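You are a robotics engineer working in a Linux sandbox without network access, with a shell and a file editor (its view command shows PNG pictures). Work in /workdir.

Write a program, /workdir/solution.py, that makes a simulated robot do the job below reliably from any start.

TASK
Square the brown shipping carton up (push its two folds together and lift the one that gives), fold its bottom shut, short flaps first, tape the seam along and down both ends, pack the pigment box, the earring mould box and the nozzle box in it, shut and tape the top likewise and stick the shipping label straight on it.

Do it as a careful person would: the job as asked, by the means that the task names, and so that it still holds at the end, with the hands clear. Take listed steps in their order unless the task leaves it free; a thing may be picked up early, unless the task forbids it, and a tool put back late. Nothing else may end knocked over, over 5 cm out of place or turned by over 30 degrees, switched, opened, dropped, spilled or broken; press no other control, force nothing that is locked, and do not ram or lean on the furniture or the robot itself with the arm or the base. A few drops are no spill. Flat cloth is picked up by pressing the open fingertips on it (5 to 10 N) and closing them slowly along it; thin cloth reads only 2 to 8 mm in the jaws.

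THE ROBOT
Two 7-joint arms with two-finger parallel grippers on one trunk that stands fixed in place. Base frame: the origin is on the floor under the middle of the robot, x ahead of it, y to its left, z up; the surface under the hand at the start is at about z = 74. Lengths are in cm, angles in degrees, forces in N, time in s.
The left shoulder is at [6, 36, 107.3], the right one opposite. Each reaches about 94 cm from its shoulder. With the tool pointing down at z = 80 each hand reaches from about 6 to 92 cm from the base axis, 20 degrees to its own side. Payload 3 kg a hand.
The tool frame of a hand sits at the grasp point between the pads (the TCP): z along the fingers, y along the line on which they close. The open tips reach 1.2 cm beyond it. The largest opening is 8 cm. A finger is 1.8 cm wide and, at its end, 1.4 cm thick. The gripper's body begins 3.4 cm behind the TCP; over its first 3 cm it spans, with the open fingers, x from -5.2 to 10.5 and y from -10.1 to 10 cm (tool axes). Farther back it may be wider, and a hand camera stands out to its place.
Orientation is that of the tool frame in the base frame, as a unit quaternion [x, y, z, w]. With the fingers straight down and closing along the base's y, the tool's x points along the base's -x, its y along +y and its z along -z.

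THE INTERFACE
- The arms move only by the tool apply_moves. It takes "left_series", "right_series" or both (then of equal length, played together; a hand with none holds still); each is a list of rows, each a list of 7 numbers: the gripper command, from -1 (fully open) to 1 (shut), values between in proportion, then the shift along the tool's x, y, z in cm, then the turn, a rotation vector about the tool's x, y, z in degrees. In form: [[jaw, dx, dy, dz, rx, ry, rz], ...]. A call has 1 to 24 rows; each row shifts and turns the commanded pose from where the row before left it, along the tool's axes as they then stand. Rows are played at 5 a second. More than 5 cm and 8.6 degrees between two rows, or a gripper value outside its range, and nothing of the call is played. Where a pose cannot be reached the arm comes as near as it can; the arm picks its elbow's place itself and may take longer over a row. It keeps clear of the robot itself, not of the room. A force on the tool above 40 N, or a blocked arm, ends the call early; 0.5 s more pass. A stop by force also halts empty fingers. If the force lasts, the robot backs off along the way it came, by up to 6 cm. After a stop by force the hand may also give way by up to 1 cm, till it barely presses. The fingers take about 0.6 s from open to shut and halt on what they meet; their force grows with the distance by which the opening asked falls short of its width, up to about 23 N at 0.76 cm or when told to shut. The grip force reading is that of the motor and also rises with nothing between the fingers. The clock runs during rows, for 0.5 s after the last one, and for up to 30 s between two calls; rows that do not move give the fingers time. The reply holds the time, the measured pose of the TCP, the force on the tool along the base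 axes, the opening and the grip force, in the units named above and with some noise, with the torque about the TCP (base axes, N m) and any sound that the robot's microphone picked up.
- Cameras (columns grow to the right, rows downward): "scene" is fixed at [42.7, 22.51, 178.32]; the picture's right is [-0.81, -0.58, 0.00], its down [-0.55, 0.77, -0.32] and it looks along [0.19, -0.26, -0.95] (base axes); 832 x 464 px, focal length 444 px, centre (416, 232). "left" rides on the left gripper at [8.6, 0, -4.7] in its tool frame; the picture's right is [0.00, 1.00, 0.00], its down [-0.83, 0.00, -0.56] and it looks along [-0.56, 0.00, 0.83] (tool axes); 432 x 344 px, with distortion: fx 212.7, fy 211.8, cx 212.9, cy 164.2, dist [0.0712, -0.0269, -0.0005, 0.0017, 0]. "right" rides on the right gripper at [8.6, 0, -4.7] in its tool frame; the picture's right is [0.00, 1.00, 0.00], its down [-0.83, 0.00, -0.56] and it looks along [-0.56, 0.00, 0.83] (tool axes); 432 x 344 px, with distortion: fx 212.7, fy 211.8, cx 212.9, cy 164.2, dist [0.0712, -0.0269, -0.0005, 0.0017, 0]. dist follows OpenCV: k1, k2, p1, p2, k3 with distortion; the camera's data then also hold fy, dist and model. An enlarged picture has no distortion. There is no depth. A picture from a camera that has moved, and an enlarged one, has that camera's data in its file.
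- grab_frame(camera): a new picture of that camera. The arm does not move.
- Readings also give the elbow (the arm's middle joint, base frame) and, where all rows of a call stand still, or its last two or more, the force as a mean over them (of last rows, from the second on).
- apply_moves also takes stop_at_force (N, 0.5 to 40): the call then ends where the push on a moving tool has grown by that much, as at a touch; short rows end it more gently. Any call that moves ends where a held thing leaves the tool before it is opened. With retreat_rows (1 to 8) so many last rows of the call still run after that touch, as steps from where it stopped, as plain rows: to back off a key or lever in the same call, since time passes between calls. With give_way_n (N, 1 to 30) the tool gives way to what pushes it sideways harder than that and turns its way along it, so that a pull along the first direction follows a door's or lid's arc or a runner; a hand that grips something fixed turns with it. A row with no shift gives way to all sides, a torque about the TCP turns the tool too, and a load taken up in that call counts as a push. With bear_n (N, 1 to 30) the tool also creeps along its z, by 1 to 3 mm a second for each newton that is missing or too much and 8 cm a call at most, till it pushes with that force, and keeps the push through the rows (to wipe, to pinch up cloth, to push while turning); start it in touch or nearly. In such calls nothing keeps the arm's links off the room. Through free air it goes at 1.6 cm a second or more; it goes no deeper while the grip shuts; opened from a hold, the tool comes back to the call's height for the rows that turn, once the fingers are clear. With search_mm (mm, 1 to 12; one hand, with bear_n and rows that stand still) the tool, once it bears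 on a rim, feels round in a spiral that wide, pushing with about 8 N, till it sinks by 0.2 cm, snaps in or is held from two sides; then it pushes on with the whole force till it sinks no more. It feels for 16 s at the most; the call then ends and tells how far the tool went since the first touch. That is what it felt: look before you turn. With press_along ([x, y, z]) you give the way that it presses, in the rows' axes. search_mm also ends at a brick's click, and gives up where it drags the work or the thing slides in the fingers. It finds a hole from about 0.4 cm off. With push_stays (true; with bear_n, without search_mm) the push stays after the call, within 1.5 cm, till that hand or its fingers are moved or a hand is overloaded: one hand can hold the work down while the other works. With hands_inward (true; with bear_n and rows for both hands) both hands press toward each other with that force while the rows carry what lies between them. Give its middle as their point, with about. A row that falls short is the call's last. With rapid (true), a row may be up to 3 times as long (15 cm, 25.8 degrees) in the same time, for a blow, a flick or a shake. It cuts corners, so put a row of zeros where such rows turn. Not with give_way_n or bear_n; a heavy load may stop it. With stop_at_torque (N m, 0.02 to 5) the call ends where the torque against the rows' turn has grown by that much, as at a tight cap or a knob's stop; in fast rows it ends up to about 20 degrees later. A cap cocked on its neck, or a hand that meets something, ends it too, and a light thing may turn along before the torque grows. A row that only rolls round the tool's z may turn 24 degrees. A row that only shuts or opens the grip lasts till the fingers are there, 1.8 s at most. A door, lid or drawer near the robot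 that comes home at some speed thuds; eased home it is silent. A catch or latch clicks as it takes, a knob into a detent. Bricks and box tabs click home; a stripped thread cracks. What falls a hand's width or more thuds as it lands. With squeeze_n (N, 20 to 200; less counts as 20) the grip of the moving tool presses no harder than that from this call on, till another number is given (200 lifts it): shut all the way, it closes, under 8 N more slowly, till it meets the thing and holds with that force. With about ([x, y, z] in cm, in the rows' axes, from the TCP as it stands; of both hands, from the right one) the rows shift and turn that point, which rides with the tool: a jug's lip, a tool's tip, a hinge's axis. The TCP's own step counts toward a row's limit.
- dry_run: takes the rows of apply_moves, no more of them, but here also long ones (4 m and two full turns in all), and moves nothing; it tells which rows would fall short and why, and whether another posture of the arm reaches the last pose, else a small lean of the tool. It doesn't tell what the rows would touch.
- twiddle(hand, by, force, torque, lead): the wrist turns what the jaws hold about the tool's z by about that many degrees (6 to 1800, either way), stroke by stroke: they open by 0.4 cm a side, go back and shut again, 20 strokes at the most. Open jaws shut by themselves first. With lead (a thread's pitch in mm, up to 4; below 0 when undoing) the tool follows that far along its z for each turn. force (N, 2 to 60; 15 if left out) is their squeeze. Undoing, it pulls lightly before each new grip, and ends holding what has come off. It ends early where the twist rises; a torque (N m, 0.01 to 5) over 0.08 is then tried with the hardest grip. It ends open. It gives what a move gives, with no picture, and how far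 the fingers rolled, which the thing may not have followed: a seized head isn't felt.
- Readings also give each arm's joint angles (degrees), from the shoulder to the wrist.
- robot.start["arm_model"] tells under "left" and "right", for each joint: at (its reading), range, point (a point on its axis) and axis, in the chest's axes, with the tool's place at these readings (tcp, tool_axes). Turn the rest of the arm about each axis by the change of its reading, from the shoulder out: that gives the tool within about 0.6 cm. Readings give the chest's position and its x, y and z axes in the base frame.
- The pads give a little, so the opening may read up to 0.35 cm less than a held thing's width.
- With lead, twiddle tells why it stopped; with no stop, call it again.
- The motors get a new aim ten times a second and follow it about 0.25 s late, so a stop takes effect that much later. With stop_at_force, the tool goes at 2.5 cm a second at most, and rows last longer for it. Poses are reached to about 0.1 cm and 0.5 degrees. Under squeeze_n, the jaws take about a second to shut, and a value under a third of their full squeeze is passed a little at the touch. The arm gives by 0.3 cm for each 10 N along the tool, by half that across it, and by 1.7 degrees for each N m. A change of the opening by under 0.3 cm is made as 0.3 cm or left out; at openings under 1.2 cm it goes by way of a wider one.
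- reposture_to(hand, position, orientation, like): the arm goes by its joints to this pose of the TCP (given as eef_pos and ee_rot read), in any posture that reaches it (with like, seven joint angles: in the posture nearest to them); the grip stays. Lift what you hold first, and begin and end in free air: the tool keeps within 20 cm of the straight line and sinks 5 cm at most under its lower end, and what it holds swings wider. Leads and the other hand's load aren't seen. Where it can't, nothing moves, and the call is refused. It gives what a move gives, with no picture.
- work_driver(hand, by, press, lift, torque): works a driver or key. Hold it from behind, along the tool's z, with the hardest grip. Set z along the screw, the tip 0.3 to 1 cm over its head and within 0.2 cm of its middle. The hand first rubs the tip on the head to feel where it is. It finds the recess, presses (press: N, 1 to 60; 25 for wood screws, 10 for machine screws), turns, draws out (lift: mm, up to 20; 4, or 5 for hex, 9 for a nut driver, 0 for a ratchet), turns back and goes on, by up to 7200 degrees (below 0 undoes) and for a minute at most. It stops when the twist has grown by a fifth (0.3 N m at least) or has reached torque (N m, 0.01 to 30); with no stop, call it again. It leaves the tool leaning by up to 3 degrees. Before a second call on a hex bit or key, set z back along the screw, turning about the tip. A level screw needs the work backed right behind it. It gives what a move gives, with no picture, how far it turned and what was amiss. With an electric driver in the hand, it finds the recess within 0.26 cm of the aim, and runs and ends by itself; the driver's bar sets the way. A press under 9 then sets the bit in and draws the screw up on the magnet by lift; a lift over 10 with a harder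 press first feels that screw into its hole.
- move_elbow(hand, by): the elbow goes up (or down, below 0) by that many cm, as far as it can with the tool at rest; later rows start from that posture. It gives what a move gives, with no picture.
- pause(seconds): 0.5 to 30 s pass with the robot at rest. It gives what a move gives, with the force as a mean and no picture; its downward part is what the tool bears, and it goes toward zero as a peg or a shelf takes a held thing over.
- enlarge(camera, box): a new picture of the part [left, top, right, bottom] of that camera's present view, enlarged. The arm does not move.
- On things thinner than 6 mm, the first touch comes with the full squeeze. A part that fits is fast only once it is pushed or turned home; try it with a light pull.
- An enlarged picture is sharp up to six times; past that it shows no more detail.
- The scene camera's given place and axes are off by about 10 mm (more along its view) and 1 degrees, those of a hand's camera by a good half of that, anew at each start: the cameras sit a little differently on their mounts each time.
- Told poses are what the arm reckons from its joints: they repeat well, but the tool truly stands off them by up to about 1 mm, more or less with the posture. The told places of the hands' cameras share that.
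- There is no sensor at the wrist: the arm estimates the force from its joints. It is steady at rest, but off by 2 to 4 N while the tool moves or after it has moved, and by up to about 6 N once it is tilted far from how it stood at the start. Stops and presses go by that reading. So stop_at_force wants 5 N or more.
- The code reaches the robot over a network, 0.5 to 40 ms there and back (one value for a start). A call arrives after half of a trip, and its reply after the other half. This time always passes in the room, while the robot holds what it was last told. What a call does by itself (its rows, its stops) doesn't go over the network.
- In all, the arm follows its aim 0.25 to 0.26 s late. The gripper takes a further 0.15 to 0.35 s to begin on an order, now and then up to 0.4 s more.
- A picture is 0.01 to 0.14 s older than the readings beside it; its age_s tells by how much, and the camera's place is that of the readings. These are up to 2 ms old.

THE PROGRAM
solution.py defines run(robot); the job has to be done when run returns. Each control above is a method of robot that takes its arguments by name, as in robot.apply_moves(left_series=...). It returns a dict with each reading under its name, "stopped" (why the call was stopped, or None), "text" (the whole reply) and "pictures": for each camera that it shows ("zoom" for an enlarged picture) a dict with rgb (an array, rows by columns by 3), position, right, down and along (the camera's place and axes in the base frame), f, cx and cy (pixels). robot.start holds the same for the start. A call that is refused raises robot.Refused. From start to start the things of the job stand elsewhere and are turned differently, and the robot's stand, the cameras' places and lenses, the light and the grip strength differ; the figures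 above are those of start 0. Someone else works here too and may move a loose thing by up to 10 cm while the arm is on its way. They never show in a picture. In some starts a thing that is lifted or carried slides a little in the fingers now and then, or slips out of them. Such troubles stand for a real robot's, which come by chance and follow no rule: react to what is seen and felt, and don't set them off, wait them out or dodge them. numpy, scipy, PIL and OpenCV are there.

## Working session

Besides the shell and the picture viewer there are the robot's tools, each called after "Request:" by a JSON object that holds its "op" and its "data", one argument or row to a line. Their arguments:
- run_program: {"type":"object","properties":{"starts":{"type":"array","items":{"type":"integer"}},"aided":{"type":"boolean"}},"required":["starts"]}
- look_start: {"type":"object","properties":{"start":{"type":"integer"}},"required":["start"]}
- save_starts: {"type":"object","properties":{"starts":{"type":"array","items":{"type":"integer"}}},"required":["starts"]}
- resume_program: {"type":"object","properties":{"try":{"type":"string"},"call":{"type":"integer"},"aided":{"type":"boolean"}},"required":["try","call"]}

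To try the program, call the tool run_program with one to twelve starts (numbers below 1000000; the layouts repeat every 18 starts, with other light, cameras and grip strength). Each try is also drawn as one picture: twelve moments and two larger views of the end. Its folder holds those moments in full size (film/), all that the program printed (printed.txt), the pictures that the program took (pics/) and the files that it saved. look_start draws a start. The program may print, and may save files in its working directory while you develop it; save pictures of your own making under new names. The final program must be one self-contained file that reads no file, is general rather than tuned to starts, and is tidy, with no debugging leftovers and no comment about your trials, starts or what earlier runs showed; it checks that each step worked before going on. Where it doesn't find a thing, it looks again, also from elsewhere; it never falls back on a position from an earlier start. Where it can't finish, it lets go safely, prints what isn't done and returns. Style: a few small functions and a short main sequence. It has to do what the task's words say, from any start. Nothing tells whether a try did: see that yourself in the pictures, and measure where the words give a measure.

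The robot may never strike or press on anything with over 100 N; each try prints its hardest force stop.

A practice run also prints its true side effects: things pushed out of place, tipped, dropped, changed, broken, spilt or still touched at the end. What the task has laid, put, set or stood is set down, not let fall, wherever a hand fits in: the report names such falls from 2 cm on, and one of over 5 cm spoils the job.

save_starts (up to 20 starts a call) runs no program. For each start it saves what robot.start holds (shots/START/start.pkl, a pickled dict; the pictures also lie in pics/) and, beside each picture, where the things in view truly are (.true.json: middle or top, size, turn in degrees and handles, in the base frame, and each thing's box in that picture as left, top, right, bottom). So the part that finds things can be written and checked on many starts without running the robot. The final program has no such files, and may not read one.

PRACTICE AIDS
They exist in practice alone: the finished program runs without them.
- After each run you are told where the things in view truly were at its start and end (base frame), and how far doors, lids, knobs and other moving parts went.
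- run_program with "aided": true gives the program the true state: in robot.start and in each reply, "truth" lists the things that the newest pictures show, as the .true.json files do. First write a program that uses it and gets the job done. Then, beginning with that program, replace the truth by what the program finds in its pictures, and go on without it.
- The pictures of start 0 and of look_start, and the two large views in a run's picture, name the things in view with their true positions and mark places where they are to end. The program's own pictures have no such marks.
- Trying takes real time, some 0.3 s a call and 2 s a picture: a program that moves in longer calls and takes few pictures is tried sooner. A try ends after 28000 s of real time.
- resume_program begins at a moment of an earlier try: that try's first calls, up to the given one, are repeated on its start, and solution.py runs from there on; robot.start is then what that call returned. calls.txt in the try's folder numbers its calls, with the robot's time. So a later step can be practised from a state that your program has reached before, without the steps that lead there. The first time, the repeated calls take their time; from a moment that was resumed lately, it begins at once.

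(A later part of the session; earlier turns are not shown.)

```bash
cd /workdir; ls runs/060_start12/pics/; wc dev/*.py
```

```text
000_left.json
000_left.png
000_right.json
000_right.png
000_scene.json
000_scene.png
005_left.json
005_left.png
006_zoom.json
006_zoom.png
008_left.json
008_left.png
009_zoom.json
009_zoom.png
012_left.json
012_left.png
013_zoom.json
013_zoom.png
   52   719  4532 dev/c1.py
   17   103   920 dev/e1.py
   17   200  1495 dev/e10.py
   24   252  1611 dev/e11.py
   12   148   832 dev/e12.py
   16   159  1054 dev/e13.py
   24   252  1708 dev/e14.py
   19   184  1158 dev/e15.py
   25   291  1786 dev/e16.py
   14   211  1181 dev/e17.py
    6    45   304 dev/e18.py
   12   107   712 dev/e19.py
   13    65   664 dev/e2.py
   30   358  2381 dev/e20.py
   28   361  2215 dev/e21.py
   20   271  1619 dev/e22.py
    7    85   427 dev/e23.py
   27   258  1885 dev/e3.py
   27   159  1488 dev/e4.py
   18   103  1002 dev/e5.py
   26   215  1626 dev/e6.py
    6    31   264 dev/e7.py
   13   105   612 dev/e8.py
   33   466  2420 dev/e9.py
   41   467  2978 dev/f1.py
   65   651  4498 dev/fake.py
   22   250  1498 dev/g1.py
   14   119   913 dev/gunlib.py
   33   277  1676 dev/ikstudy.py
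   30   282  1912 dev/kin.py
   23   284  1941 dev/l1.py
    9    34   464 dev/layouts.py
   14   271  1650 dev/lays.py
  125   984  7261 dev/lib.py
   12   109   719 dev/mont.py
   18   227  1309 dev/p1.py
   18    71  1164 dev/plan.py
   28   346  1752 dev/st2.py
   32   130  1444 dev/st3.py
   12    47   671 dev/st4.py
   81   982  6255 dev/steps.py
   16   258  1580 dev/t1.py
   30   282  1815 dev/vt.py
 1109 11219 75396 total
```

```bash
cd /workdir; cat dev/lib.py; cat dev/steps.py
```

```text
import numpy as np, cv2
from scipy.spatial.transform import Rotation as Rot
np.set_printoptions(precision=2, suppress=True, linewidth=160)
TABLE = 74.0
X, Y, Z = np.eye(3)
def unit(v):
    v = np.asarray(v, float); return v / np.linalg.norm(v)
def turn(axis, deg):
    return Rot.from_rotvec(unit(axis) * np.radians(deg)).as_matrix()
def frame(z, y=None, x=None):
    z = unit(z)
    if y is not None:
        x = unit(np.cross(y, z))
    else:
        x = unit(np.asarray(x, float) - z * np.dot(x, z))
    return np.column_stack([x, np.cross(z, x), z])
def heading(deg):
    return np.array([np.cos(np.radians(deg)), np.sin(np.radians(deg)), 0.0])
DOWN = frame(-Z, y=Y)
CAM_AT = np.array([8.6, 0, -4.7]); CAM_AXES = np.column_stack([[0, 1, 0], [-.8282, 0, -.5605], [-.5605, 0, .8282]])

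TWIST_FROM = dict(left=-95, right=72)
def attitude(h, R):
    """an orientation as the tool's lean from straight down (rotation vector) and its twist, within what the wrist allows"""
    axis = np.cross(-Z, R[:, 2]); lean = axis / max(np.linalg.norm(axis), 1e-9) * np.degrees(np.arccos(np.clip(-R[2, 2], -1, 1)))
    x = Rot.from_rotvec(-lean, degrees=True).apply(R[:, 0])
    return np.array([*lean[:2], (np.degrees(np.arctan2(x[1], x[0])) - TWIST_FROM[h]) % 360 + TWIST_FROM[h]])
def orient(a): return Rot.from_rotvec([a[0], a[1], 0], degrees=True).as_matrix() @ frame(-Z, x=heading(a[2]))
def arc(h, A, B):
    if max(A[2, 2], B[2, 2]) < -.6:
        a0, a1 = attitude(h, A), attitude(h, B); return lambda f: orient(a0 + (a1 - a0) * f)
    v = Rot.from_matrix(A.T @ B).as_rotvec(); return lambda f: A @ Rot.from_rotvec(f * v).as_matrix()
def sweep(way):
    Rs = Rot.from_matrix([way(f) for f in np.linspace(0, 1, 9)]); return 8 * np.degrees((Rs[:-1].inv() * Rs[1:]).magnitude().max())
class Bot:
    def __init__(s, robot):
        s.r = robot; s.last = robot.start; s.aim = {}; s.jaw = {}; s.truth = {}
        s.note(robot.start)
        for h in ('left', 'right'):
            s.aim[h] = s.pose(h)
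            s.jaw[h] = -1.0 if s.last[h + '_finger_gap'] > 7.5 else 1.0
    def note(s, r):
        if 'left_eef_pos' in r:
            s.last = r
            extra = [l for l in r['text'].split('\n') if not l.startswith(('time_s', 'left_', 'right_', 'chest', 'left joints allow', 'right joints allow', 'stops so far'))]
            if extra: print('  >>', ' / '.join(extra)[:300])
        if r.get('truth'): s.last_truth = r['truth']
        for t in r.get('truth') or []: s.truth[t['name'].replace('brown shipping ', '')] = t
        return r
    def pose(s, h):
        return np.array(s.last[h + '_eef_pos'], float), Rot.from_quat(s.last[h + '_ee_rot']).as_matrix()
    def force(s, h): return np.array(s.last[h + '_ft_force'])
    def gap(s, h): return s.last[h + '_finger_gap']
    def joints(s, h): return np.array(s.last[h + '_joint angles'])
    def goto(s, h, p, R, like=None):
        kw = {} if like is None else dict(like=[float(a) for a in like])
        r = s.note(s.r.reposture_to(hand=h, position=[float(a) for a in p], orientation=[float(a) for a in Rot.from_matrix(R).as_quat()], **kw))
        s.aim[h] = s.pose(h); return r
    def play(s, poses, hold=0, **kw):
        """poses: hand -> list of (p, R, jaw), one per row"""
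        n = max(len(v) for v in poses.values())
        poses = {h: list(v) + [v[-1]] * (n - len(v) + hold) for h, v in poses.items()}
        n += hold
        for i in range(0, n, 24):
            args = {}
            for h, seq in poses.items():
                p, R = s.base(h); rows = []
                for q, Q, jaw in seq[i:i + 24]:
                    rows.append([float(jaw), *map(float, R.T @ (q - p)), *map(float, Rot.from_matrix(R.T @ Q).as_rotvec(degrees=True))])
                    p, R = q, Q
                args[h + '_series'] = rows; s.aim[h] = (p, R); s.jaw[h] = jaw
            r = s.note(s.r.apply_moves(**args, **kw))
            if 'out of reach' in r['text']: raise RuntimeError('held back')
            if r['stopped']:
                for h in poses: s.aim[h] = s.pose(h)
                return r
        return r
    def base(s, h): return s.aim[h]
    def tag(s, t):
        if getattr(s.r, 'fake', 0): s.r.tag = t
        else: print('==', t, s.last['time_s'])
    def move(s, step=4.0, deg=7.5, hold=0, left=None, right=None, **kw):
        """left/right: list of waypoints (p, R[, jaw]); waypoints of the two hands are played in step"""
        ways = {h: (w if isinstance(w, list) else [w]) for h, w in (('left', left), ('right', right)) if w is not None}
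        cur = {h: (*s.base(h), s.jaw[h]) for h in ways}; out = {h: [] for h in ways}
        for k in range(max(len(w) for w in ways.values())):
            tgt = {}
            for h, w in ways.items():
                t = w[min(k, len(w) - 1)]
                tgt[h] = (cur[h][0] if t[0] is None else np.asarray(t[0], float), cur[h][1] if t[1] is None else t[1], t[2] if len(t) > 2 else cur[h][2])
            arcs = {h: arc(h, cur[h][1], tgt[h][1]) for h in ways}
            n = max(1, *(int(np.ceil(max(np.linalg.norm(tgt[h][0] - cur[h][0]) / step, sweep(arcs[h]) / deg) - 1e-6)) for h in ways))
            for h in ways:
                for i in range(1, n + 1):
                    out[h].append((cur[h][0] + (tgt[h][0] - cur[h][0]) * i / n, arcs[h](i / n), tgt[h][2]))
            cur = tgt
        return s.play(out, hold=hold, **kw)
    def grip(s, h, jaw, rows=4, **kw):
        return s.play({h: [(*s.base(h), jaw)] * rows}, **kw)
    def shot(s, cam='scene'):
        return s.note(s.r.grab_frame(camera=cam))['pictures'][cam]
    def zoom(s, cam, box):
        return s.note(s.r.enlarge(camera=cam, box=[int(round(b)) for b in box]))['pictures']['zoom']
    def show(s, tag='', hands=('left', 'right')):
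        print(tag, 't', s.last['time_s'], *[f"| {h[0]} p {s.pose(h)[0]} err {s.pose(h)[0]-s.aim[h][0]} {np.degrees(Rot.from_matrix(s.pose(h)[1].T@s.aim[h][1]).magnitude()):.1f}deg F {s.force(h)} gap {s.gap(h)}" for h in hands])

def project(pic, P):
    d = np.asarray(P, float) - pic['position']
    x, y = d @ pic['right'] / (d @ pic['along']), d @ pic['down'] / (d @ pic['along'])
    if 'dist' in pic:
        k1, k2, p1, p2, k3 = pic['dist']; r2 = x * x + y * y; g = 1 + k1 * r2 + k2 * r2 ** 2 + k3 * r2 ** 3
        x, y = x * g + 2 * p1 * x * y + p2 * (r2 + 2 * x * x), y * g + p1 * (r2 + 2 * y * y) + 2 * p2 * x * y
    return np.stack([x * pic['f'] + pic['cx'], y * pic.get('fy', pic['f']) + pic['cy']], -1)
def view_pose(target, along, dist, right):
    along = unit(along); right = unit(np.asarray(right, float) - along * np.dot(right, along))
    R = np.column_stack([right, np.cross(along, right), along]) @ CAM_AXES.T
    R = Rot.from_matrix(R).as_matrix()
    return np.asarray(target, float) - along * dist - R @ CAM_AT, R
def jaw_for(gap): return float(np.clip(1 - gap / 4.0, -1, 1))
def angles(b, tag='', shot=False):
    if shot: b.shot()
    T = {t['name'].replace('brown shipping carton', 'c'): t for t in b.last_truth}
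    s = ' '.join(f"{''.join(w[0] for w in n.split()[1:]).upper()}={t['now']:.0f}" for n, t in sorted(T.items()) if 'now' in t)
    c = T.get('c'); i = T.get('c inside')
    print(tag, s, '| c', c and (c['centre'], c['yaw'], c['tilt']), '| in', i and (i['top'], i['yaw']))
HANDS = ('left', 'right')
LONG, SHORT, HIGH, FLAP, CARD = 20.0, 14.0, 10.1, 7.0, 0.36
def sync(b):
    for h in HANDS: b.aim[h] = b.pose(h)
def sind(a): return np.sin(np.radians(a))
def cosd(a): return np.cos(np.radians(a))
def square_up(b, c, u, shift=12.0, over=135):
    v = np.cross(Z, u); FORK = 3.0
    def left(du, z=.38, tilt=6):
        R = turn(v, -tilt) @ frame(-Z, x=-u)
        return c + (du - 10) * u + z * Z - R @ [-.9, 0, 1.2], R, jaw_for(5.5)
    def right(f, push=0, s=0, dz=0):
        R = turn(v, np.interp(f, [60, 78], [15, 0])) @ frame(-Z, x=-v)
        tip = c + (10 + s - push + 14 * cosd(f)) * u + (CARD + dz + 14 * sind(f)) * Z
        return tip - R @ [0, -FORK / 2, 1.2], R, jaw_for(FORK)
    def log(tag):
        T = b.truth
        if 'carton left wall' not in T or getattr(b.r, 'fake', 0): return
        print(tag, 'FR %.1f %.1f FL %.1f %.1f' % (b.force('right')@u, b.force('right')[2], b.force('left')@u, b.force('left')[2]), 'LW', T['carton left wall']['now'], 'tilt', T['carton']['tilt'], 'u %.1f v %.1f' % ((T['carton']['centre'] - c) @ u, (T['carton']['centre'] - c) @ v), T['carton']['yaw'], 'gap', b.gap('right'), 'err', *[np.round(np.linalg.norm(b.pose(h)[0]-b.aim[h][0]),2) for h in HANDS])
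    b.tag('square')
    b.move(left=[left(-1.2, 12), left(-1.2, 2)], right=[right(2, -1, dz=12), right(2, -1, dz=1.5)])
    b.move(left=[left(-1, .6), left(-.3, .6), left(-.2), left(.65)], right=[right(2, -1), right(2, -.3), right(2, -.2), right(2, .75)], step=.6, hold=1); log('push'); b.shot()
    b.move(left=[left(.65), left(.6)], right=[right(8, .75), right(15, .65)], step=.4, hold=2); log('15')
    def both(f):
        s = shift * np.clip((f - 25) / 30, 0, 1); k = np.interp(f, [15, 30, 50], [.55, .3, .25])
        t = np.interp(f, [15, 25, 52, 62], [6, 3, 3, 13]); z = np.interp(f, [15, 25], [.19, .35]) + 1.8 * sind(t)
        face = lambda h: ((h - CARD) * cosd(f) - CARD) / sind(f)
        tip = k + np.interp(f, [45, 55], [0, 1]) * face(z)
        block = face(z + 5.9 * cosd(t) + 4.3 * sind(t)) + 5.9 * sind(t) - 4.3 * cosd(t) + .1
        return left(s + min(tip, block), z, t), right(f, k, s, np.interp(f, [15, 40, 70, 85], [0, .1, .1, -.1]))
    for fs in ([20, 25, 30], [35, 40, 45], [50, 55], [60, 65, 70], [75, 80], [85, 90], [95, 100]):
        L, R = zip(*map(both, fs)); b.move(left=list(L), right=list(R), step=1.2, hold=2); log(fs[-1])
    b.shot()
    b.move(left=[left(shift - 6, 5, 13), left(shift - 9, 16, 13)], step=3, hold=1); log('left off')
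    for fs in ([105, 110, 115, 120], np.linspace(125, over, 5)):
        b.move(right=[right(f, .25, shift, np.interp(f, [100, 130], [-.1, .25])) for f in fs], step=1.2, hold=2); log(fs[-1])
    b.move(right=right(over, .25, shift, 0)); b.note(b.r.pause(seconds=5))
    b.move(right=[right(f, .25, shift, np.interp(f, [90, 115, 130], [1, .4, .3])) for f in np.linspace(over, 90, 9)], step=1.5, hold=1); log('back')
    b.move(right=right(90, 0, shift, 6), step=1.5, hold=2); log('off')

def clamp_poses(mid, n, half, d, lean=14, gap=5.5):
    """both hands' fingertips on the two walls at mid -+ half n; the hands point d degrees below the level direction Z x n"""
    out = {}
    for h, sg in (('left', 1), ('right', -1)):
        R = frame(cosd(lean) * sg * n + sind(lean) * (cosd(d) * np.cross(Z, n) - sind(d) * Z), x=-sg * n)
        out[h] = (mid - sg * half * n - R @ [-.9, 0, 1.2], R, jaw_for(gap))
    return out
def both_hands(ways): return {h: [w[h] for w in ways] for h in HANDS}
def tip_over(b, m0, n0, m1, n1, half, d0, d1, air):
    b.tag('clamp')
    b.move(**both_hands([clamp_poses(m0 + 14 * Z, n0, half + 5, 80, 50), clamp_poses(m0 + 4 * Z, n0, half + 2, d0), clamp_poses(m0, n0, half + 2, d0)]))
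    k = half - .45
    b.move(**both_hands([clamp_poses(m0, n0, k, d0)]), step=.6, hold=2); b.show('clamped'); angles(b, shot=True)
    b.tag('flip')
    a0, a1 = (np.degrees(np.arctan2(n[1], n[0])) for n in (n0, n1))
    up0, up1 = m0 * [1, 1, 0] + air * Z, m1 * [1, 1, 0] + air * Z
    ways = [clamp_poses(up0, n0, k, d0)] + [clamp_poses(up0 + (up1 - up0) * f, heading(a0 + (a1 - a0) * f), k, d0 + (d1 - d0) * f) for f in np.linspace(0, 1, 19)[1:]]
    b.move(**both_hands(ways), step=2, hold=2); b.show('flipped'); angles(b, shot=True)
    b.move(**both_hands([clamp_poses(m1, n1, k, d1)]), step=1.2, hold=2); b.show('down'); angles(b)
    b.move(**both_hands([clamp_poses(m1, n1, half + .5, d1)]), step=.4)
    b.move(**both_hands([clamp_poses(m1, n1, half + 3, d1), clamp_poses(m1 + 18 * Z, n1, half + 10, 90, 70)])); angles(b, shot=True)
def swing(b, W0, s0, W1, s1, high):
    """pinch the upright long flap on the side s0 and bring the carton round"""
    b.tag('swing')
    a0, a1 = (np.degrees(np.arctan2(n[1], n[0])) for n in (s0, s1))
    def at(f, dz=0, jaw=1):
        s = heading(a0 + (a1 - a0) * f); return W0 + (W1 - W0) * f + (SHORT + CARD) / 2 * s + (high - 1.6 + dz) * Z, frame(-Z, y=-s), jaw
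    b.move(right=[at(0, 7, 0), at(0, 0, 0)]); b.grip('right', 1); b.show('pinched', ['right']); angles(b)
    b.move(right=[at(f, .3) for f in np.linspace(0, 1, 12)] + [at(1)], step=1.5, hold=2); angles(b)
    b.grip('right', 0); b.move(right=at(1, 6, 0)); angles(b, shot=True)
def fold(b, hinge, inward, R, to, gap):
    """press on the free edge of an upright flap with the inner finger and take it over; past level the outer finger goes on"""
    side = np.sign(R[:, 1] @ inward); j = jaw_for(gap); r = gap + 1.4
    def at(a, dz=0):
        if a <= 90: tip = hinge + (FLAP * sind(a) - CARD * cosd(a) - .4 * sind(a)) * inward + (FLAP * cosd(a) + CARD * sind(a) + dz) * Z
        else: r0 = FLAP - .4 - r - .7; tip = hinge + (r0 * sind(a) - CARD * cosd(a) + r + .7) * inward + (r0 * cosd(a) + CARD * sind(a) + dz) * Z
        return tip - R @ [0, side * r / 2, 1.2], R, j
    b.move(right=[at(0, 5), at(0, .8)]); b.move(right=at(0, -.2), step=.4, hold=2); b.show('edge', ['right']); angles(b)
    for As in (range(10, 31, 10), range(40, 91, 10), range(100, to + 1, 5)):
        if len(As): b.move(right=[at(a, np.interp(a, [10, 60], [-.2, 0])) for a in As], step=1.3, hold=2); b.show(As[-1], ['right']); angles(b)
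    b.move(right=[at(a, 1) for a in range(to, 39, -10)] + [at(40, 6)], step=2); angles(b, shot=True)
```

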